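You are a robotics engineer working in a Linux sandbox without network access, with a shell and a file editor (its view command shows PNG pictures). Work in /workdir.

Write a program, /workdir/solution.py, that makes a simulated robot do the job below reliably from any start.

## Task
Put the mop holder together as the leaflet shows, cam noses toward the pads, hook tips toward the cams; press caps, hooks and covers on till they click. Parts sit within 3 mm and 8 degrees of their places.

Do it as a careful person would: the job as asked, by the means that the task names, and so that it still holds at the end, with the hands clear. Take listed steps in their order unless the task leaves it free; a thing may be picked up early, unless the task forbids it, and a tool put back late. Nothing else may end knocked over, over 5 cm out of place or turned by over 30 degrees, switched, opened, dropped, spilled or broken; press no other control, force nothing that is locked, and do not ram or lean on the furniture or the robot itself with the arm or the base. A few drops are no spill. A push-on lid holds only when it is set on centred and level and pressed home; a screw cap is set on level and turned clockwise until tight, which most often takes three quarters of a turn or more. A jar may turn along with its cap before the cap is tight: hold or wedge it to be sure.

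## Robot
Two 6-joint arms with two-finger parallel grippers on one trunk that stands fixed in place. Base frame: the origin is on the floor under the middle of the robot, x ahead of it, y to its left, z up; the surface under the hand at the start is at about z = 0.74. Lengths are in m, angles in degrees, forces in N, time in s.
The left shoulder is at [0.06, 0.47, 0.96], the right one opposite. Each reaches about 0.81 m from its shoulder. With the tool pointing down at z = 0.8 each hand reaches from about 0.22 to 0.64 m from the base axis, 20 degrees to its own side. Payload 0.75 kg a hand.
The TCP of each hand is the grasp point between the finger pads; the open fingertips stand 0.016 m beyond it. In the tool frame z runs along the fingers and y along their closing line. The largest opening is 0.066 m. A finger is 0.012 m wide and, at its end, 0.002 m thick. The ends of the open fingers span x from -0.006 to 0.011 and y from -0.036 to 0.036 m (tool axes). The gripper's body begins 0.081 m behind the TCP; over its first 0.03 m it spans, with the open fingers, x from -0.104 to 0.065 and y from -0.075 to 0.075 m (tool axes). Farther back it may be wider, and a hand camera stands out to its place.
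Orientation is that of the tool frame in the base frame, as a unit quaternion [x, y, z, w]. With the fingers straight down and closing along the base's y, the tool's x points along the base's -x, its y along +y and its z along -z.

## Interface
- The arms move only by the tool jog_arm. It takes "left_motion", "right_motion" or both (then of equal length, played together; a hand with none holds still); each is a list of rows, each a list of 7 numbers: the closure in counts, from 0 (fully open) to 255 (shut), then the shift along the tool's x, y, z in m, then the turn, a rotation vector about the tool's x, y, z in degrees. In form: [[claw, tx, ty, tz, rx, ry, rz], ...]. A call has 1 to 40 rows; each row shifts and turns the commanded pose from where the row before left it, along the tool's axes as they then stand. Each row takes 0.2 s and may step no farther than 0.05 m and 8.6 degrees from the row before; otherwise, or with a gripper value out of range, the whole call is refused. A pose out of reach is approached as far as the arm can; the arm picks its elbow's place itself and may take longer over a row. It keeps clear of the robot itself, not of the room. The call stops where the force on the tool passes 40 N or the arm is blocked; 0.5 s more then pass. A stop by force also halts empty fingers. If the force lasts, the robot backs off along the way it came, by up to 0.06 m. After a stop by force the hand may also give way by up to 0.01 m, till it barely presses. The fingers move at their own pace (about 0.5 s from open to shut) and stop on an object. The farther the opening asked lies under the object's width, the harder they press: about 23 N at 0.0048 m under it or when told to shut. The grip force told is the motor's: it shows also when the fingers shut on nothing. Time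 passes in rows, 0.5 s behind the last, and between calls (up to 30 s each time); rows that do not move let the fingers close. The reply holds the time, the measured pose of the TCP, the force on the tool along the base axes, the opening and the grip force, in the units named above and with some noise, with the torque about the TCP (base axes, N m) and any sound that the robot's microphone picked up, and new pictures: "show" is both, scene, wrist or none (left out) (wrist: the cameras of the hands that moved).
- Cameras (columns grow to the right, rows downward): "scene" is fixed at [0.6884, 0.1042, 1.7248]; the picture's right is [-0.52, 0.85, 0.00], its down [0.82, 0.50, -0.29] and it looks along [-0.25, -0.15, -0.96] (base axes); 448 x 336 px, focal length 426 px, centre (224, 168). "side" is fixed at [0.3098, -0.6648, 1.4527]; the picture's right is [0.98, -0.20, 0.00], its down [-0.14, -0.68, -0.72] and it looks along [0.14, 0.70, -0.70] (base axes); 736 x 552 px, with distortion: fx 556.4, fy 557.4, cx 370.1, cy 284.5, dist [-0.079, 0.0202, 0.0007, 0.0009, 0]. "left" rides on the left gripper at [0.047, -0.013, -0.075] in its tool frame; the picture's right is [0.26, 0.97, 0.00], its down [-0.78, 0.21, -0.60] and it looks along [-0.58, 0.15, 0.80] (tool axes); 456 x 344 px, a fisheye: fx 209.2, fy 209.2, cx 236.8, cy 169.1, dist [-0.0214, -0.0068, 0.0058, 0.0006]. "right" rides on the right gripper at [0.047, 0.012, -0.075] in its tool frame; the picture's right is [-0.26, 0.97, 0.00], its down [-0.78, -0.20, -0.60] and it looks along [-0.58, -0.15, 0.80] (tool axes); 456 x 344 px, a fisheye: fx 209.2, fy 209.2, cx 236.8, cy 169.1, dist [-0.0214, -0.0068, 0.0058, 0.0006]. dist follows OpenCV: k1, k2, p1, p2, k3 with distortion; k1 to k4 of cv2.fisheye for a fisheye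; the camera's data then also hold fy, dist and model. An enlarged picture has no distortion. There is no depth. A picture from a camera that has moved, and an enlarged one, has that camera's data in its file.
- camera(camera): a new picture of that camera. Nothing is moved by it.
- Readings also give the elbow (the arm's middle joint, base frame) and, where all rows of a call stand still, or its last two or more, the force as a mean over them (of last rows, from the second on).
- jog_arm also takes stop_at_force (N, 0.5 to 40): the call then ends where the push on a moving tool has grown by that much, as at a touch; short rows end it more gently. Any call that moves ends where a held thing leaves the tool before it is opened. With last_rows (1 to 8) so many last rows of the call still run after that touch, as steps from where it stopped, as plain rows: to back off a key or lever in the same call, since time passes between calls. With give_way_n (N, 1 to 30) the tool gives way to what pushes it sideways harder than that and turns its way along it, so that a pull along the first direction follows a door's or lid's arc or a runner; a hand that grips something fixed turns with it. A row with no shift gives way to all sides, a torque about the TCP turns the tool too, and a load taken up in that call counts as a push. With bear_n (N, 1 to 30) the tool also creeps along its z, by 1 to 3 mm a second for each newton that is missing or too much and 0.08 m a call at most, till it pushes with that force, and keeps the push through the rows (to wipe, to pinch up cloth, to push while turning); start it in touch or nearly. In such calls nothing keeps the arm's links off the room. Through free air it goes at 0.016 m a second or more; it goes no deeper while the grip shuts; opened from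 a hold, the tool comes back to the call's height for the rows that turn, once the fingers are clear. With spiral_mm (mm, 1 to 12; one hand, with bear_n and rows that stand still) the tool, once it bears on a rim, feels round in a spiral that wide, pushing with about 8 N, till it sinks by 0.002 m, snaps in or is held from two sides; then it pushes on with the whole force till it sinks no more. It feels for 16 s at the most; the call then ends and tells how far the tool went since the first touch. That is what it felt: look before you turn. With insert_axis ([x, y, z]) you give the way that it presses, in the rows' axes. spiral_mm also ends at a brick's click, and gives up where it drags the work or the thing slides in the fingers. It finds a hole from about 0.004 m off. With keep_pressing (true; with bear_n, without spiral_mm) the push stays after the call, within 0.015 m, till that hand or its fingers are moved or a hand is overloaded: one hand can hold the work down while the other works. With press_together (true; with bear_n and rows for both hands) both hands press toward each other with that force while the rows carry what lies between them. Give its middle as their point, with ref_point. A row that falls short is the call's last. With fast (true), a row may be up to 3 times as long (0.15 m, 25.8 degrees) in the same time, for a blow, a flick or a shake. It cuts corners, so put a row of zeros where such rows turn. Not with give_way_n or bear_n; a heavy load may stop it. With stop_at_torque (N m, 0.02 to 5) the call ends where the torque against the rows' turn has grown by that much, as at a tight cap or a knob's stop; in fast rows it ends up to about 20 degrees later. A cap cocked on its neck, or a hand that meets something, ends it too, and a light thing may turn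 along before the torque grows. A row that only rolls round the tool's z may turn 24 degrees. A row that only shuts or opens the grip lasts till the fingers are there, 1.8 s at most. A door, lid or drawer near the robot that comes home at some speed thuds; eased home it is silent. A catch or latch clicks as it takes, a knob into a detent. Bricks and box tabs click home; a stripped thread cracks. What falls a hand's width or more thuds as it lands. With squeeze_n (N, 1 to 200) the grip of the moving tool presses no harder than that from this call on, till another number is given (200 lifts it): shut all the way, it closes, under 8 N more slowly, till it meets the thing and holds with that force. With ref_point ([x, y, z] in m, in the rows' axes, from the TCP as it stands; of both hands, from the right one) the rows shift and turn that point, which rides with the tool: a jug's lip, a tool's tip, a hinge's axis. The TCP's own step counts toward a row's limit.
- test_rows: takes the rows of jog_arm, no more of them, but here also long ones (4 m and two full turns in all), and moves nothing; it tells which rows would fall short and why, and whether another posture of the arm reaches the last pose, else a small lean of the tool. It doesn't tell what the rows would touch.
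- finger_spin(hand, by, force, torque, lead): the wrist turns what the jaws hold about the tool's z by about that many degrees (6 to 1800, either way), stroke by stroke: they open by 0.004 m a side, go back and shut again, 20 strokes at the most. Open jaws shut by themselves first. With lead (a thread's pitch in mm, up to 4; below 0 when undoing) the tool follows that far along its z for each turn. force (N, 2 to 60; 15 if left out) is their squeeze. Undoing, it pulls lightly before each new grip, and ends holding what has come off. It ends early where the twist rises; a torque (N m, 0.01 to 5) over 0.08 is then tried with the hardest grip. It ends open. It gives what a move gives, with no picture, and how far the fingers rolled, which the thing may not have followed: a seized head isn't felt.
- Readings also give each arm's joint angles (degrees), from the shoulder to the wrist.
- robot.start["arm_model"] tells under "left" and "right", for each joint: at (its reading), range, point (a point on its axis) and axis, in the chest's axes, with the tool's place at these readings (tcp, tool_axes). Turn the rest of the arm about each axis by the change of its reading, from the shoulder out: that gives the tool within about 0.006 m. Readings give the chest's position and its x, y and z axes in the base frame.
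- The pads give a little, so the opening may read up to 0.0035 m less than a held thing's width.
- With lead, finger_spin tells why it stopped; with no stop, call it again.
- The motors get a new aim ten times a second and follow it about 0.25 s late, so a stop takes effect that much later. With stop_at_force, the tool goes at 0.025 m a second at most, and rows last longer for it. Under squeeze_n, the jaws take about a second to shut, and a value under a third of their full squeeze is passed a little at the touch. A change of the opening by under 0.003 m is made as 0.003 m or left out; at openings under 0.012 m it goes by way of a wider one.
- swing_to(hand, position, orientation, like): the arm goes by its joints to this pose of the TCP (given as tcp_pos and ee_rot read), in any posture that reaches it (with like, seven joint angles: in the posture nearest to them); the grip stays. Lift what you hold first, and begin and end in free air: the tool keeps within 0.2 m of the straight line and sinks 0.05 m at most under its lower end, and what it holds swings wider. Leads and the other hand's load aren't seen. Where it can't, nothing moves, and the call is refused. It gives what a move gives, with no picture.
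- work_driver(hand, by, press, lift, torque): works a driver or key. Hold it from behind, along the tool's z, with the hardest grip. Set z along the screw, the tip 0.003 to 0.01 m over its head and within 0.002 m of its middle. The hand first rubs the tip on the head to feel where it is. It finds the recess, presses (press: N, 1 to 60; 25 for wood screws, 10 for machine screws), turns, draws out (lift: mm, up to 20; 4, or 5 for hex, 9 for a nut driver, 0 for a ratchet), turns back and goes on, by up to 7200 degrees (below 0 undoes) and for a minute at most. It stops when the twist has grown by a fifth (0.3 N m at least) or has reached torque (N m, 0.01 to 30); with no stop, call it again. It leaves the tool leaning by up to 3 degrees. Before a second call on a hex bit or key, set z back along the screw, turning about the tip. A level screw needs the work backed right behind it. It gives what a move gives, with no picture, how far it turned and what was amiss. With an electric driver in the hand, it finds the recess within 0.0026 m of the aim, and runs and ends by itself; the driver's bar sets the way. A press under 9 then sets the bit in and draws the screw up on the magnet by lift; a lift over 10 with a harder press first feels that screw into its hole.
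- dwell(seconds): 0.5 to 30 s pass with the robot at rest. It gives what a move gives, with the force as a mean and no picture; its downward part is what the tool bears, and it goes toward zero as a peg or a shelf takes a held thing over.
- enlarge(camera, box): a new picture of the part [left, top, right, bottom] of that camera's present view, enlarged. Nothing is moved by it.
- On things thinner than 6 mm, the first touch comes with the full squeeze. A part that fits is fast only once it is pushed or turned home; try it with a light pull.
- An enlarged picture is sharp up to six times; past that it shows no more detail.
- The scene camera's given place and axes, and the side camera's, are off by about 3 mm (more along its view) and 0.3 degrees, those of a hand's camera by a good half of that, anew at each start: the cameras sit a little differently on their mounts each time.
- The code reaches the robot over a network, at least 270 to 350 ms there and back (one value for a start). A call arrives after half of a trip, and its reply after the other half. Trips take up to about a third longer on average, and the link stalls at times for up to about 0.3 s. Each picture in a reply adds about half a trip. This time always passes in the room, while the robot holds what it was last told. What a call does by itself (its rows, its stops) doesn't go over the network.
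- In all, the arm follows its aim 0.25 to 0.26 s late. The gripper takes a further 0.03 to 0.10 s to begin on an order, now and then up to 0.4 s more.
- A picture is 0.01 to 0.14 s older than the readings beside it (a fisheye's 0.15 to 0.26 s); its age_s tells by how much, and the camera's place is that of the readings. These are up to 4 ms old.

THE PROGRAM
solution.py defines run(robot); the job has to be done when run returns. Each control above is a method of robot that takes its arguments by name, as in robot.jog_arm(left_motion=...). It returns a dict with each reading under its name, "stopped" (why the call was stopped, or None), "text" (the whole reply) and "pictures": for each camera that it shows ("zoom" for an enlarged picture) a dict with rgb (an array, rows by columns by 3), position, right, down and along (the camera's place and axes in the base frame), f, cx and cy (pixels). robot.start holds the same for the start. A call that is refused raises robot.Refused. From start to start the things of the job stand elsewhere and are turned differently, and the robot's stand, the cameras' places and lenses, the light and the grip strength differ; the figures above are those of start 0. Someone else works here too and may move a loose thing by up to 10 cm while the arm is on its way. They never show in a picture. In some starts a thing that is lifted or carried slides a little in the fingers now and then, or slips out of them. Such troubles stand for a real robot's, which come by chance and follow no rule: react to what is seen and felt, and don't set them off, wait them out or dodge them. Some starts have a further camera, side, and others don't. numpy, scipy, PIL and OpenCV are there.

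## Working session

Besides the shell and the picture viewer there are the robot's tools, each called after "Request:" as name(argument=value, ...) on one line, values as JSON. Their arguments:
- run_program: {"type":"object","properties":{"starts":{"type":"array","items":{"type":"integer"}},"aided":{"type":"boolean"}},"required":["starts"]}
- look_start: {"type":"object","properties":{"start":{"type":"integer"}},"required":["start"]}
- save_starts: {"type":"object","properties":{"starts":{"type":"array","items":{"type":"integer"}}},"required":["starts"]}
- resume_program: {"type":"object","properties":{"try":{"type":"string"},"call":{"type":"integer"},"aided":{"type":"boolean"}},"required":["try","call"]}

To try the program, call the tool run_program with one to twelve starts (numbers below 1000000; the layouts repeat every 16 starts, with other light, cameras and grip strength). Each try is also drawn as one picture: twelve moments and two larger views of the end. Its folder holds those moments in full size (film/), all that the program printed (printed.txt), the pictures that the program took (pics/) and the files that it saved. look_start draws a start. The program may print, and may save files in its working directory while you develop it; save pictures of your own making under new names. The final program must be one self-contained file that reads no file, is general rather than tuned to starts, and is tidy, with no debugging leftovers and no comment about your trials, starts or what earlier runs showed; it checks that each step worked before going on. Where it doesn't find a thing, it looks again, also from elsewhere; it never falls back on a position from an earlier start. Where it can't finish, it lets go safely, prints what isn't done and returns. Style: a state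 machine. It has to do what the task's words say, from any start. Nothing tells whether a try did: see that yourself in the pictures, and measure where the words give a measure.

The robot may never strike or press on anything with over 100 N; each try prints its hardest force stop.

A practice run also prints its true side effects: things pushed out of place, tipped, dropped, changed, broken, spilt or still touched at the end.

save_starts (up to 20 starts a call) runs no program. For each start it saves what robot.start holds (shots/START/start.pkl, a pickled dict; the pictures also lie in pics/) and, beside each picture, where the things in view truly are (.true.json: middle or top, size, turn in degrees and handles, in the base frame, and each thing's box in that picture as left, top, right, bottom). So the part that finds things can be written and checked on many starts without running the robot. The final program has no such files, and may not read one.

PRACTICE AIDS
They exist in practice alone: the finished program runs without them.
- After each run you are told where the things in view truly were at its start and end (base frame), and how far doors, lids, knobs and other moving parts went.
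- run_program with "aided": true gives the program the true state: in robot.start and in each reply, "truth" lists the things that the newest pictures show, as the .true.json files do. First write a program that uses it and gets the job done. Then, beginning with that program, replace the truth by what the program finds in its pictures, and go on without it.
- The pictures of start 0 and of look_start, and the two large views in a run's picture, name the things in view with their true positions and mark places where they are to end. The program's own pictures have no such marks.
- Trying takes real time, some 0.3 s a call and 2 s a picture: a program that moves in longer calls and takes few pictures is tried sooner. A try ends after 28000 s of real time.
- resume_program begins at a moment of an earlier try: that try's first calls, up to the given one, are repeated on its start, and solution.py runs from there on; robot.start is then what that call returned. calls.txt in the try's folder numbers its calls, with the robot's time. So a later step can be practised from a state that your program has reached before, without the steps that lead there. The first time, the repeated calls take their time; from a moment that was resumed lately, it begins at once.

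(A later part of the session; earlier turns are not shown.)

```bash
cd /workdir && sed -n 331,700p dev/s80_job.py
```

```text
        self.part.T = alike[changes[:, 1].argmin()]
        trace('hover', seen=self.part, scene=scene, change=to_twist(inv(before.T) @ self.part.T), fixed=scene.located)
        has_room = self.work.terrain(self.part).openings(arm.side, self.part.T @ self.plan.grasp, self.plan.span)
        if has_room and np.all(changes[changes[:, 1].argmin()] < (10, 12)):
            return self.grasp
        self.seat.setbacks += 1
        return self.choose

    def grasp(self):
        arm, part, plan = self.arm, self.part, self.plan
        target = part.T @ plan.grasp
        arm.set_gap(self.work.terrain(part).widest_gap(arm.side, target, plan.span))
        stages = descent(apply(part.T, part.kind.shape.points)[:, 2].max() - apply(target, PINCH)[2] + 10 * MM, 4)
        arm.poise(target, PINCH, stages)
        arm.ease(target, PINCH, stages)
        trace('at', error=to_twist(inv(target) @ arm.hand))
        if np.linalg.norm(apply(arm.hand, PINCH) - apply(target, PINCH)) < 4 * MM:
            arm.set_gap(0)
            trace('grip', gap=arm.gap, width=plan.width)
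            if -5.5 * MM < arm.gap - plan.width < 3.5 * MM:
                self.work.loose.remove(part)
                self.held, self.misses = inv(plan.grasp), 0
                return self.turn if self.seat.carries(part.T) and self.seat.misfit(part.T)[1] < 2 else self.lift
        arm.failures.append(target)
        return self.recover

    def turn(self):
        """Sets a part straight that is down on its seat already."""
        self.arm.line_to(self.plan.goal @ inv(self.part.T) @ self.arm.hand)
        return self.release

    def lift(self):
        self.arm.line_to(shifted(self.arm.hand, 22 * MM * UP), 8 * MM)
        if not self.has_part():
            return self.recover
        self.measure_held()
        return self.carry

    def carry(self):
        kind = self.part.kind
        above = (kind.entry * self.plan.final + 20) * MM
        self.arm.travel(shifted(self.plan.goal, above * UP) @ inv(self.held), self.work.terrain(),
                        apply(self.held, surface_points(kind.shape, 6 * MM)))
        return self.check_hold

    def check_hold(self):
        """Over the goal: is the part still in the fingers, and so that it can go there?"""
        arm, plan = self.arm, self.plan
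        if not self.has_part():
            return self.recover
        seen = self.measure_held()
        if not plan.final:
            return self.set_down
        if not seen or self.misses >= MOST_MISSES or self.seat.setbacks > MOST_SETBACKS:
            arm.failures.append(plan.goal @ plan.grasp)
            return self.replan(to_seat=False)
        hand = shifted(plan.goal, 1.5 * MM * UP) @ inv(self.held)
        if self.work.terrain().openings(arm.side, hand, plan.span) and within_limits(arm.calibration.joints(hand), -2):
            return self.insert
        return self.replan(to_seat=True)

    def set_down(self):
        arm, kind, goal = self.arm, self.part.kind, self.plan.goal
        target, centre = shifted(goal, -MM * UP) @ inv(self.held), apply(self.held, kind.shape.centre)
        arm.poise(target, centre, descent(10 * MM, 3))
        arm.ease(target, centre, descent(10 * MM, 3))
        trace('down', error=to_twist(inv(goal) @ arm.hand @ self.held))
        self.let_go()
        self.part.T = goal
        self.work.loose.append(self.part)
        return self.choose

    def insert(self):
        """Eases the part onto its seat and pushes it down. Where it catches, it is lifted for another go."""
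        arm, kind, goal = self.arm, self.part.kind, self.plan.goal
        aside = rot("z", 120 * self.misses)[:, 0] * 0.6 * MM * (self.misses > 1)
        guided = shifted(goal, kind.guided * MM * UP + aside)
        stages = descent(max(kind.entry - kind.guided + 7, 16) * MM, 7)
        arm.poise(guided @ inv(self.held), self.held[:3, 3], stages)
        self.measure_held()
        arm.ease(guided @ inv(self.held), self.held[:3, 3], stages)
        trace('in', error=to_twist(inv(guided) @ arm.hand @ self.held))
        height, clicks = (arm.hand @ self.held)[2, 3] - goal[2, 3], arm.clicks
        if height < (kind.guided + 3.5) * MM:
            height = arm.push_down(self.held[:3, 3], height, kind.push)
        if height < 4 * MM:
            self.seat.fast = arm.clicks > clicks
            return self.release
        self.misses += 1
        trace('MISS')
        arm.line_to(shifted(arm.hand, ((kind.entry + 18) * MM - height) * UP), 8 * MM)
        return self.check_hold

    def release(self):
        self.let_go()
        self.seat.filled = True
        return self.verify

    def verify(self):
        seat = self.seat
        self.arm.set_gap(MAX_GAP)
        self.work.review(seat, self.look_at(apply(seat.T, seat.kind.shape.centre)))
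        seat.setbacks += not seat.filled
        return self.choose

    def press(self):
        """Presses a part that is on its seat with the shut fingers till it clicks."""
        seat, terrain = self.seat, self.work.terrain()
        top = apply(seat.T, seat.kind.shape.points[:, 2].max() * UP)
        planned = plan_press(self.arms, terrain, top)
        if not planned:
            return None
        arm, target = self.use(planned[0]), shifted(planned[1], 2 * MM * UP)
        arm.claw = 0
        arm.travel(shifted(target, 25 * MM * UP), terrain)
        self.look_at(top)
        arm.set_gap(0)
        clicks = arm.clicks
        seat.presses += 1
        seat.setbacks += seat.presses > 1
        arm.poise(target, TIPS, descent(10 * MM, 4))
        arm.ease(target, TIPS, descent(10 * MM, 4))
        height = arm.push_down(TIPS, apply(arm.hand, TIPS)[2] - top[2], HARDEST_PRESS)
        seat.fast = arm.clicks > clicks or (seat.presses > 2 and height < 0.5 * MM)
        arm.line_to(shifted(arm.hand, 35 * MM * UP), 10 * MM)
        return self.verify

    def inspect(self):
        """Looks over all that is on the rail before the leaflet's next step, and at the end."""
        filled = [seat for seat in self.work.seats if seat.filled]
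        for arm, way in self.arms_in_turn():
            self.go_to_lookout(arm, way * 85, -135, 170)
            scene = self.look_at(self.work.at(way * 85, 0, 20)[:3, 3])
            for seat in filled:
                if way * apply(inv(self.work.rail), seat.T[:3, 3])[0] > 0:
                    self.work.review(seat, scene)
                    seat.setbacks += not seat.filled
        self.steps_checked += all(seat.filled for seat in filled)
        return self.choose if self.steps_checked < len(LEAFLET_STEPS) else None

    def recover(self):
        """After a stop, a missed grasp or a lost part: gets clear and looks how things stand."""
        arm = self.arm
        if self.seat is None:
            return None
        if self.has_part():
            self.misses += 2
            return self.lift
        self.held = None
        arm.set_gap(arm.gap + 10 * MM)
        arm.line_to(shifted(arm.hand, HOVER * UP))
        arm.set_gap(MAX_GAP)
        self.work.observe(self.look_at(np.r_[arm.hand[:2, 3], self.work.rail[2, 3]], 103))
        return self.search

    def finish(self):
        """Puts down what is still held, takes the hands clear and tells what isn't done."""
        with contextlib.suppress(Interrupted, self.robot.Refused):
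            if self.has_part():
                self.replan(to_seat=False)
                self.carry()
                self.set_down()
        with contextlib.suppress(Interrupted, self.robot.Refused):
            self.use(None)
        if self.work is None:
            print("Not done: the rail wasn't found.")
            return
        for seat in self.work.seats:
            if not seat.done:
                fault = "hasn't clicked home" if seat.filled else "isn't in place"
                print(f"Not done: the {seat.kind.name} at {seat.T[:2, 3].round(3).tolist()} {fault}.")


def run(robot):
    Assembly(robot).run()
```

```bash
cd /workdir && cat dev/s30_view.py dev/s40_kinematics.py
```

```text
# ---------------------------------------------------------------------------
# Pictures, and fitting a shape's edges to them
# ---------------------------------------------------------------------------

class View:
    """A picture with its lens. T is the camera's pose: x right, y down, z along its view."""

    def __init__(self, picture, white=1.0):
        self.rgb = (np.asarray(picture["rgb"]) * white).astype(np.float32)
        axes = np.column_stack([picture[k] for k in ("right", "down", "along")])
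        self.T = pose(Rotation.from_matrix(axes).as_matrix(), picture["position"])
        self.focal = np.array([picture["f"], picture.get("fy") or picture["f"]], float)
        self.middle = np.array([picture["cx"], picture["cy"]], float) - 0.5
        self.size = np.array(self.rgb.shape[1::-1])
        self.fisheye = picture.get("model") == "fisheye"
        self.dist = picture.get("dist")
        self.smooth = cv2.GaussianBlur(self.rgb, (0, 0), 0.7)

    def _radius(self, angle):
        """Distance from the picture's middle, in focal lengths, of a ray at this angle."""
        if self.fisheye:
            return angle * (1 + sum(k * angle ** (2 * i + 2) for i, k in enumerate(self.dist)))
        r = np.tan(np.minimum(angle, 1.4))
        if self.dist is None:
            return r
        square = np.minimum(r * r, 1)
        return r * (1 + self.dist[0] * square + self.dist[1] * square ** 2)

    def pixels(self, local):
        """Pixels of points given in the camera's frame."""
        off = np.maximum(np.hypot(local[..., 0], local[..., 1]), 1e-12)
        scale = self._radius(np.arctan2(off, local[..., 2])) / off
        return self.middle + self.focal * local[..., :2] * scale[..., None]

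    def project(self, points):
        return self.pixels(apply(inv(self.T), points))

    def rays(self, pixels):
        flat = (np.asarray(pixels, float) - self.middle) / self.focal
        angles = np.linspace(0, 1.4, 2000)
        angle = np.interp(np.linalg.norm(flat, axis=-1), self._radius(angles), angles)[..., None]
        return np.concatenate([unit(flat) * np.sin(angle), np.cos(angle)], -1) @ self.T[:3, :3].T

    def on_level(self, pixels, z):
        rays, origin = self.rays(pixels), self.T[:3, 3]
        return origin + rays * ((z - origin[2]) / np.minimum(rays[..., 2:], -1e-6))

    def shows(self, pixels, border=3):
        inside = np.all((pixels >= border) & (pixels <= self.size - 1 - border), -1)
        if self.fisheye:
            inside &= np.linalg.norm((pixels - self.middle) / self.focal, axis=-1) < 1.02
        return inside

    def box(self, pixel, half):
        """A box within the picture that reaches about half pixels each way from this one."""
        half = np.minimum(half, self.size // 2)
        middle = np.clip(pixel, half, self.size - half)
        return [int(round(value)) for value in (*(middle - half), *(middle + half))]

    def scale_at(self, point):
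        """Pixels per metre at a point."""
        return self.focal[0] / np.linalg.norm(point - self.T[:3, 3])


def sample(image, pixels):
    grid = np.ascontiguousarray(pixels, np.float32)
    return cv2.remap(image, grid, None, cv2.INTER_LINEAR, borderMode=cv2.BORDER_REPLICATE)


def tint(rgb):
    """Colour as (brightness, redness, blueness), scaled so that shading counts for little."""
    total = rgb.sum(-1) + 45
    red, green, blue = np.moveaxis(rgb, -1, 0)
    return np.stack([0.16 * np.log(total), (red - green) / total, (blue - green) / total], -1)


@dataclass
class EdgePoints:
    local: np.ndarray     # in the shape's frame
    pixels: np.ndarray
    normals: np.ndarray   # across the edge, in the picture
    before: np.ndarray    # expected tints on its two sides
    after: np.ndarray


def visible_edges(view, shape, T, others, spacing=4.0):
    """Points on those edges of a shape that the view should show."""
    eye = apply(inv(T), view.T[:3, 3])
    a, b, left, right = np.moveaxis(shape.edges, 1, 0)
    outline = np.sum((eye - a) * left, 1) * np.sum((eye - a) * right, 1) < 0
    keep = outline | (np.sum(left * right, 1) < 0.8)
    a, b = a[keep], b[keep]
    length = np.linalg.norm(view.project(apply(T, a)) - view.project(apply(T, b)), axis=1)
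    total = np.r_[0, np.cumsum(np.clip(length, 1e-3, 1500))]
    along = np.interp(np.arange(spacing / 2, total[-1], spacing), total, np.arange(len(total)))
    edge = along.astype(int)
    local = a[edge] + (b - a)[edge] * (along % 1)[:, None]
    pixels = view.project(apply(T, local))
    shown = view.shows(pixels, 5)
    local, pixels, edge = local[shown], pixels[shown], edge[shown]
    tangents = unit(view.project(apply(T, local + 1e-4 * unit(b - a)[edge])) - pixels)
    normals = tangents[:, ::-1] * (1, -1)
    sight = apply(T, local) - view.T[:3, 3]
    rays = np.vstack([unit(sight)] + [view.rays(pixels + s * normals) for s in (-1.5, 1.5)])
    depth, colour, _ = cast([(shape, T)] + others, view.T[:3, 3], rays)
    _, before, after = np.split(tint(colour), 3)
    in_front = depth.reshape(3, -1) - np.linalg.norm(sight, axis=1)
    keep = (in_front[0] > -1.0 * MM) & (in_front.min(0) > -8 * MM)
    keep &= np.nan_to_num(np.linalg.norm(after - before, axis=1)) > 0.02
    return EdgePoints(local[keep], pixels[keep], normals[keep], before[keep], after[keep])


def contrast(view, edges, pixels):
    """How well the picture shows each edge point's expected step at pixels[point, trial]: 0 to 1."""
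    across = 2.0 * edges.normals[:, None]
    before, after = (tint(sample(view.smooth, pixels + s * across)) for s in (-1, 1))
    expected = (edges.after - edges.before)[:, None]
    step = np.sum((after - before) * expected, -1) / np.sum(expected ** 2, -1)
    hue_error = sum(np.sum((seen - meant[:, None])[..., 1:] ** 2, -1)
                    for seen, meant in ((before, edges.before), (after, edges.after)))
    allowed = 0.12 ** 2 + 0.3 * np.sum(edges.before[:, 1:] ** 2 + edges.after[:, 1:] ** 2, 1)
    return np.clip(step / 0.7, 0, 1) / (1 + (hue_error / allowed[:, None]) ** 2)


def edge_candidates(view, edges, reach):
    """The strongest steps across each edge point: their offsets in pixels and their quality."""
    offsets = np.arange(-reach - 1, reach + 1.1, 0.5)
    line = edges.pixels[:, None] + offsets[:, None] * edges.normals[:, None]
    tangent = (edges.normals[:, ::-1] * (1, -1))[:, None]
    profile = sum(sample(view.smooth, line + s * tangent) for s in (-1.3, 0, 1.3)) / 3
    slope = np.linalg.norm(profile[:, 2:] - profile[:, :-2], axis=-1)
    left, middle, right = slope[:, :-2], slope[:, 1:-1], slope[:, 2:]
    peak = (middle >= left) & (middle > right)
    exact = offsets[2:-2] + 0.25 * (right - left) / np.maximum(2 * middle - left - right, 1e-6)
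    quality = peak * contrast(view, edges, line[:, 2:-2]) * middle / (middle + 3)
    best = np.argsort(-quality, 1)[:, :3]
    return np.take_along_axis(exact * peak, best, 1), np.take_along_axis(quality, best, 1)


def pixel_jacobian(view, T, local):
    """Pixel motion of points per unit of each twist component of their shape: [point, 2, 6]."""
    base = view.project(apply(T, local))
    moved = [view.project(apply(T @ from_twist(step), local)) for step in np.eye(6) * 1e-6]
    return (np.stack(moved, -1) - base[..., None]) / 1e-6


def search_pose(view, edges, T, covariance, trials):
    """The twist, within the covariance, that lays the edges best on the picture's."""
    pick = slice(None, None, 1 + len(edges.local) // 220)
    edges = EdgePoints(*(values[pick] for values in vars(edges).values()))
    root = np.linalg.cholesky(covariance)
    motion = pixel_jacobian(view, T, edges.local) @ root
    random = np.random.default_rng(0)
    seeds = np.zeros((1, 6))
    for width, count in ((1.2, trials), (0.35, trials // 3), (0.15, trials // 4), (0.06, 200)):
        tried = seeds[np.arange(count) % len(seeds)] + width * random.normal(size=(count, 6))
        tried = np.vstack([seeds, tried])
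        pixels = edges.pixels[:, None] + np.swapaxes(motion @ tried.T, 1, 2)
        score = contrast(view, edges, pixels).mean(0) - 0.002 * np.sum(tried ** 2, 1)
        seeds = tried[np.argsort(-score)[:8]]
    return root @ seeds[0]


@dataclass
class Fit:
    T: np.ndarray
    information: np.ndarray   # of a twist in the shape's frame, from the picture alone
    pull: np.ndarray          # information times the twist that the picture alone would still add
    support: float            # share of the expected edge points that were found
    count: int


def fit_shape(view, shape, guess, covariance, others, attached=(), trials=900):
    """Fits the pose of a shape to the picture, starting from a guess with this covariance.

    others are bodies that stay put; attached ones (posed as at the guess) move with the shape.
    """
    def edges_at(T):
        along = [(body, T @ inv(guess) @ at) for body, at in attached]
        return visible_edges(view, shape, T, list(others) + along)

    nothing = Fit(guess, np.zeros((6, 6)), np.zeros(6), 0.0, 0)
    T, prior = guess, np.linalg.inv(covariance)
    edges = edges_at(T)
    if len(edges.local) < 12:
        return nothing
    T = T @ from_twist(search_pose(view, edges, T, covariance, trials))
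    for widths in ((4.0, 3.0, 2.0), (2.0, 1.4, 1.0), (1.0, 0.8, 0.8)):
        edges = edges_at(T)
        if len(edges.local) < 12:
            return nothing
        offsets, quality = edge_candidates(view, edges, 2 * widths[0] + 1)
        J = np.einsum("pi,pij->pj", edges.normals, pixel_jacobian(view, T, edges.local))
        so_far, step = to_twist(inv(guess) @ T), np.zeros(6)
        rows = np.arange(len(J))
        for width in np.repeat(widths, 2):
            weights = quality * np.exp(-0.5 * ((offsets - (J @ step)[:, None]) / width) ** 2)
            best = weights.argmax(1)
            weight, offset = weights[rows, best], offsets[rows, best]
            information = J.T @ (weight[:, None] * J)
            step = np.linalg.solve(information + prior, J.T @ (weight * offset) - prior @ so_far)
        T = T @ from_twist(step)
    found = weight > 0.12
    pull = J.T @ (weight * (offset - J @ step))
    return Fit(T, information, pull, found.mean(), int(found.sum()))


# ---------------------------------------------------------------------------
# The arm's geometry, and how the hand's true pose differs from its readings
# ---------------------------------------------------------------------------

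UPPER_ARM = np.array([0.0595, 0.0, 0.3])
FOREARM, WRIST_TO_TCP = 0.3, 0.1997
STRAIGHT_ELBOW = np.arctan2(UPPER_ARM[0], UPPER_ARM[2]) / DEG
JOINT_LOW = np.array([-100, -60, 17, -110, 10, -168])
JOINT_HIGH = np.array([110, 68, 160, 110, 122, 168])


class Chain:
    """One arm as its motors read it. Joints are in degrees; all methods take stacks, too."""

    def __init__(self, side, shoulder):
        self.shoulder = shoulder
        self.signs = np.where([1, 0, 0, 1, 0, 1], 1.0 if side == "right" else -1.0, 1.0)

    def frames(self, joints):
        """Poses of the elbow, the wrist and the tool."""
        q = np.moveaxis(joints * self.signs, -1, 0)
        elbow = pose(rot("z", q[0]) @ rot("y", q[1]), self.shoulder) @ pose(rot("y", q[2]), UPPER_ARM)
        wrist = elbow @ pose(rot("z", q[3]) @ rot("y", q[4]) @ rot("z", q[5]), FOREARM * UP)
        return elbow, wrist, wrist @ pose(p=WRIST_TO_TCP * UP)

    def tool(self, joints):
        return self.frames(joints)[2]

    def lean_axis(self, point):
        """The axis about which a hand at this point leans to reach farther."""
        return unit(np.cross(point - self.shoulder, UP))

    def joints(self, T):
        """Joints for a tool pose; out of reach, the arm points straight at it."""
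        x, y, z = np.moveaxis(T[..., :3, 3] - WRIST_TO_TCP * T[..., :3, 2] - self.shoulder, -1, 0)
        upper = np.linalg.norm(UPPER_ARM)
        cosine = (x * x + y * y + z * z - upper ** 2 - FOREARM ** 2) / (2 * upper * FOREARM)
        bend = np.arccos(np.clip(cosine, -1, 1))
        lag = np.arctan2(FOREARM * np.sin(bend), upper + FOREARM * np.cos(bend))
        waist = np.arctan2(y, x) / DEG
        shoulder = (np.arctan2(np.hypot(x, y), z) - lag) / DEG - STRAIGHT_ELBOW
        elbow = bend / DEG + STRAIGHT_ELBOW
        W = rot("y", -shoulder - elbow) @ rot("z", -waist) @ T[..., :3, :3]
        wrist = [np.arctan2(W[..., 1, 2], W[..., 0, 2]), np.arccos(np.clip(W[..., 2, 2], -1, 1)),
                 np.arctan2(W[..., 2, 1], -W[..., 2, 0])]
        return np.stack([waist, shoulder, elbow] + [a / DEG for a in wrist], -1) * self.signs


class Calibration:
    """Kalman estimate of the errors of joint zeros, joint scales, the arm's base and its tool."""

    def __init__(self, chain):
        self.chain = chain
        self.values = np.zeros(24)
        deviations = np.r_[1, 1, 1, 2.5, 2.5, 2.5, [0.004] * 6,
                           [5 * MM] * 3, [0.4 * DEG] * 3, [2 * MM] * 3, [0.5 * DEG] * 3]
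        self.covariance = np.diag(deviations ** 2)

    def hand(self, joints, values=None):
        zero, scale, base, tool = np.split(self.values if values is None else values, 4)
        return from_twist(base) @ self.chain.tool(joints * (1 + scale) + zero) @ from_twist(tool)

    def joints(self, T):
        zero, scale, base, tool = np.split(self.values, 4)
        return (self.chain.joints(inv(from_twist(base)) @ T @ inv(from_twist(tool))) - zero) / (1 + scale)

    def _jacobian(self, joints):
        moved = np.array([self.hand(joints, self.values + step) for step in np.eye(24) * 1e-6])
        return to_twist(inv(self.hand(joints)) @ moved).T / 1e-6

    def doubt(self, joints):
        """Covariance of the hand's predicted pose, as a twist in its own frame."""
        H = self._jacobian(joints)
        return H @ self.covariance @ H.T

    def loosen(self, base=0.0, tool=0.0):
        self.covariance[12:18, 12:18] += base
        self.covariance[18:, 18:] += tool

    def learn(self, joints, seen, covariance):
        H = self._jacobian(joints)
        gain = self.covariance @ H.T @ np.linalg.inv(H @ self.covariance @ H.T + covariance)
        self.values = self.values + gain @ to_twist(inv(self.hand(joints)) @ seen)
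        self.covariance = self.covariance - gain @ H @ self.covariance
        self.covariance = (self.covariance + self.covariance.T) / 2


def within_limits(joints, margin=0.0):
    return np.all((joints >= JOINT_LOW + margin) & (joints <= JOINT_HIGH - margin), -1)


def posture_cost(calibration, T):
    """How awkward hand poses are for an arm; infinite where it can't take them."""
    q = calibration.joints(T)
    lean = angle_between(T[..., :3, 2], -UP)
    cost = (lean / 35) ** 2 + (np.maximum(50 - q[..., 2], 0) / 16) ** 2
    cost += (np.maximum(q[..., 1] - 58, 0) / 6) ** 2 + (np.maximum(30 - q[..., 4], 0) / 12) ** 2
    cost += (q[..., 5] / 250) ** 2 + (np.maximum(np.abs(q[..., 5]) - 150, 0) / 12) ** 2
    return np.where(within_limits(q) & (lean < 62), cost, np.inf)
```

```bash
cd /workdir && cat dev/s50_planning.py
```

```text
# ---------------------------------------------------------------------------
# Clearances, and planning who takes a part how
# ---------------------------------------------------------------------------

MAX_GAP = 0.066


def gaps_round(span):
    """Openings of the fingers round a part, from the narrowest that will do to the one preferred."""
    return np.minimum(span + np.array([5, 9, 14]) * MM, MAX_GAP)


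@functools.lru_cache(maxsize=200)
def surface_points(shape, spacing):
    """Points spread over a shape, about this far apart."""
    points = []
    for solid in shape.solids:
        bottom, top = (0 * ring + ring.mean(0) for ring in solid.rings[[0, -1]])
        for low, high in zip([bottom, *solid.rings], [*solid.rings, top]):
            for ring in np.linspace(low, high, 2 + int(np.abs(high - low).max() / spacing)):
                for a, b in zip(ring, np.roll(ring, -1, 0)):
                    count = 1 + int(np.linalg.norm(b - a) / spacing)
                    points.append(np.linspace(a, b, count, endpoint=False))
    return np.vstack(points)


@functools.lru_cache(maxsize=None)
def hand_points(side, gap_mm):
    """Points on the fingers' ends, and on the rest of the hand."""
    gap = gap_mm * MM
    rest = np.vstack([surface_points(palm_shape(gap), 16 * MM), camera_shape(side).points])
    return surface_points(finger_shape(gap), 6 * MM), rest[rest[:, 2] > -0.15]


class Terrain:
    """Heights of all that stands on the table, on a millimetre grid in the rail's frame."""

    CORNER, SIZE = np.array([-760, -480]), np.array([1520, 860])
    WIDENINGS = (1, 4, 14)
    SURROUNDINGS = Shape(block(BLACK, 130, 520, -9, 45, -495, 15), block(BLACK, 200, 520, -9, 150, -660, 15),
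                         block(BLACK, 300, 520, -9, 65, 610, 15))
    PLATFORM = Shape(block(BLACK, 600, 1400, 800, 835, -110, 0))

    def __init__(self, rail, bodies):
        self.to_rail = inv(rail)
        fixed = [(RAIL, rail), (BENCH, rail), (self.SURROUNDINGS, rail), (self.PLATFORM, np.eye(4))]
        outlines = [apply(self.to_rail @ T, solid.points)
                    for shape, T in fixed + bodies for solid in shape.solids]
        behind = (np.arange(self.SIZE[1]) + self.CORNER[1]) * MM - BOARD_HIGH[1]
        self.heights = {}
        for widening in self.WIDENINGS:
            grid = np.full(self.SIZE[::-1], -9 * MM, np.float32)
            for points in sorted(outlines, key=lambda p: p[:, 2].max()):
                hull = cv2.convexHull(np.rint(points[:, :2] / MM - self.CORNER).astype(np.int32))
                top = float(points[:, 2].max())
                cv2.fillConvexPoly(grid, hull, top)
                cv2.polylines(grid, [hull], True, top, 2 * widening)
            leaflet = 1.75 * (behind + (widening - 12) * MM) - 9 * MM
            self.heights[widening] = np.maximum(grid, leaflet[:, None].astype(np.float32))

    def headroom(self, T, points, widening):
        """For each pose, the least height of the points over the terrain, its things widened so."""
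        local = (self.to_rail @ T).astype(np.float32)
        at = local[..., :3, :3] @ points.T.astype(np.float32) + local[..., :3, 3:]
        x, y = (np.clip(at[..., i, :] / MM - self.CORNER[i] + 0.5, 0, self.SIZE[i] - 1).astype(int)
                for i in (0, 1))
        return (at[..., 2, :] - self.heights[widening][y, x]).min(-1)

    def hand_room(self, side, T, gap, roomy=False):
        """How far the hand could sink before it comes too close to something."""
        tips, rest = hand_points(side, int(round(gap / MM)))
        near, far = (4, 14) if roomy else (1, 4)
        return np.minimum(self.headroom(T, tips, near) - (2.0 if roomy else 0.8) * MM,
                          self.headroom(T, rest, far) - (12 if roomy else 4) * MM)

    def openings(self, side, T, span):
        """For each hand pose, how many of the ever wider openings round a part have room."""
        return np.cumprod([self.hand_room(side, T, gap) >= 0 for gap in gaps_round(span)], 0).sum(0)

    def widest_gap(self, side, T, span):
        return gaps_round(span)[max(self.openings(side, T, span) - 1, 0)]

    def crowding(self, side, T, spans, letting_go):
        """Cost of hand poses round a part for lack of room; infinite where the hand would touch something."""
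        cost = np.zeros(len(T))
        by_openings = np.array([np.inf, 0.4, 0.1, 0] if letting_go else [np.inf, 6, 2, 0])
        for span in np.unique(spans):
            same, gap = spans == span, gaps_round(span)[0 if letting_go else -1]
            cost[same] = by_openings[self.openings(side, T[same], span)]
            cost[same] += 1.5 * (self.hand_room(side, T[same], gap, roomy=True) < 0)
        return cost

    def free_spots(self, radius, near, count):
        """Middles of bare patches of the board, those nearest to a point first."""
        bare = (np.abs(self.heights[1]) < 0.5 * MM).astype(np.uint8)
        room = cv2.distanceTransform(bare, cv2.DIST_L2, 5)[::10, ::10] * MM
        rows, columns = np.nonzero(room > radius)
        local = (np.column_stack([columns, rows]) * 10 + self.CORNER) * MM
        spots = apply(inv(self.to_rail), np.column_stack([local, np.zeros(len(local))]))
        merit = np.linalg.norm(spots[:, :2] - near[:2], axis=1) - 3 * np.minimum(room[rows, columns], 0.06)
        chosen = []
        for spot in spots[np.argsort(merit)]:
            if len(chosen) < count and all(np.linalg.norm(spot - other) > 0.045 for other in chosen):
                chosen.append(spot)
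        return chosen


@dataclass
class Plan:
    """The next move of a part: this arm takes it with this grasp, to its seat or to a stopover."""
    arm: object
    grasp: np.ndarray
    width: float
    span: float
    goal: np.ndarray
    final: bool
    cost: float


class Planner:
    """Finds the cheapest chain of moves that brings a part to a seat.

    Where no one grasp of one arm will do, the part is set down on the board in between,
    which hands it to the other arm or turns it over.
    """

    MOVE_COST, SEAT_WEIGHT, MOST_MOVES = 5.0, 2.0, 4

    def __init__(self, arms, terrain, kind, seat):
        self.arms, self.terrain, self.kind = arms, terrain, kind
        self.seats = seat @ pose(rot("z", kind.turns))
        between = np.mean([arm.chain.shoulder for arm in arms], 0) + (0.32, 0, 0)
        spots = terrain.free_spots(kind.shape.radius + 12 * MM, between, 4)
        self.stopovers = np.array([kind.lying(rot("z", yaw) @ rest, spot, spot[2]) for spot in spots
                                   for rest in kind.rests for yaw in range(0, 360, 20)]).reshape(-1, 4, 4)

    def hand_cost(self, arm, hands):
        """The postures' cost, and more for hand poses like those that have failed."""
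        cost = posture_cost(arm.calibration, hands)
        for failed in arm.failures:
            near = np.linalg.norm(hands[:, :3, 3] - failed[:3, 3], axis=1) < 15 * MM
            cost += 2.0 * (near & (np.sum(hands[:, :3, :3] * failed[:3, :3], (1, 2)) > 2.85))
        return cost

    def grasp_costs(self, place, most_roll):
        """The cost for each arm of each grasp of a part at this place, whatever stands round it."""
        hands = place @ self.kind.grasps
        roll = np.abs(hands[:, 2, 1])
        fit = (hands[:, 2, 2] < -0.45) & (roll < most_roll)
        cost = np.full((len(self.arms), len(hands)), np.inf)
        for arm, row in zip(self.arms, cost):
            row[fit] = self.hand_cost(arm, hands[fit]) + 6 * roll[fit]
        return cost

    def add_crowding(self, cost, place, letting_go=False):
        for arm, row in zip(self.arms, cost):
            fit = np.isfinite(row)
            row[fit] += self.terrain.crowding(arm.side, place @ self.kind.grasps[fit], self.kind.spans[fit], letting_go)
        return cost

    def pickup_cost(self, start):
        return self.add_crowding(self.grasp_costs(start, 0.45), start).min()

    def from_table(self, start, fewest_moves=1):
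        """The first move for a part that lies at start."""
        kind = self.kind
        places = np.vstack([start[None], self.seats, self.stopovers])
        is_seat = np.r_[False, [True] * len(self.seats), [False] * len(self.stopovers)].astype(bool)
        cost = np.array([self.grasp_costs(start, 0.45)] + [self.grasp_costs(place, 0.05) for place in places[1:]])
        weight = np.where(is_seat, self.SEAT_WEIGHT, 1.0)[:, None, None]
        unchecked = set(range(len(places)))
        while True:
            total, route, (a, g) = self._cheapest(cost * weight, is_seat, fewest_moves)
            if not np.isfinite(total):
                return None
            if not unchecked & set(route):
                return Plan(self.arms[a], kind.grasps[g], kind.widths[g], kind.spans[g], places[route[1]],
                            is_seat[route[1]], total)
            for number in unchecked & set(route):
                unchecked.remove(number)
                self.add_crowding(cost[number], places[number], is_seat[number])

    def _cheapest(self, cost, is_seat, fewest_moves):
        """Total cost, places passed and first (arm, grasp) of the best chain from place 0 to a seat."""
        flat = cost.reshape(len(cost), -1)
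        own = np.tile(self.kind.costs, len(self.arms)) + self.MOVE_COST
        holding, origin = flat[0] + own, np.zeros(flat.shape[1], int)
        best, history = (np.inf, [0], (0, 0)), []
        for _ in range(self.MOST_MOVES):
            if holding.min() >= best[0]:
                break
            arriving = flat + holding
            history.append((origin, arriving.argmin(1)))
            arrived = arriving.min(1)
            end = np.where(is_seat, arrived, np.inf).argmin()
            if is_seat[end] and arrived[end] < best[0] and len(history) >= fewest_moves:
                route = [end]
                for came_from, held_by in reversed(history):
                    hold = held_by[route[0]]
                    route.insert(0, came_from[hold])
                best = arrived[end], route, np.unravel_index(hold, cost.shape[1:])
            leaving = flat + np.where(is_seat, np.inf, arrived)[:, None]
            holding, origin = leaving.min(0) + own, leaving.argmin(0)
        return best

    def from_hand(self, plan, to_seat):
        """Where a part that is held by a plan's grasp can go: to its seat if it may, else to a stopover."""
        places = np.vstack([self.seats, self.stopovers])
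        is_seat = np.arange(len(places)) < len(self.seats)
        hands = shifted(places @ plan.grasp, MM * UP)
        cost = self.hand_cost(plan.arm, hands) + np.where(is_seat, 0 if to_seat else np.inf, 20 - 5 * places[:, 2, 2])
        fit = np.isfinite(cost)
        cost[fit] += self.terrain.crowding(plan.arm.side, hands[fit], np.full(fit.sum(), plan.span), True)
        best = cost.argmin()
        return replace(plan, goal=places[best], final=is_seat[best]) if np.isfinite(cost[best]) else None


def plan_press(arms, terrain, point):
    """The arm and hand pose with which to press the shut fingers down on a point, or None."""
    options = []
    for arm in arms:
        leans = Rotation.from_rotvec(np.arange(0, 36, 3)[:, None] * DEG * arm.chain.lean_axis(point)).as_matrix()
        R = (leans[:, None] @ rot("z", range(0, 360, 10)) @ rot("y", 180)).reshape(-1, 3, 3)
        hands = pose(R, point - R @ TIPS)
        cost = posture_cost(arm.calibration, hands) + 6 * np.abs(R[:, 2, 0]) + 2 * np.abs(R[:, 2, 1])
        raised = shifted(hands, 5 * MM * UP)
        cost += np.where(terrain.hand_room(arm.side, raised, 0) < 0, np.inf,
                         1.5 * (terrain.hand_room(arm.side, raised, 0, roomy=True) < 0))
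        options.append((cost.min(), arm, hands[cost.argmin()]))
    cost, arm, hand = min(options, key=lambda option: option[0])
    return (arm, hand) if np.isfinite(cost) else None
```

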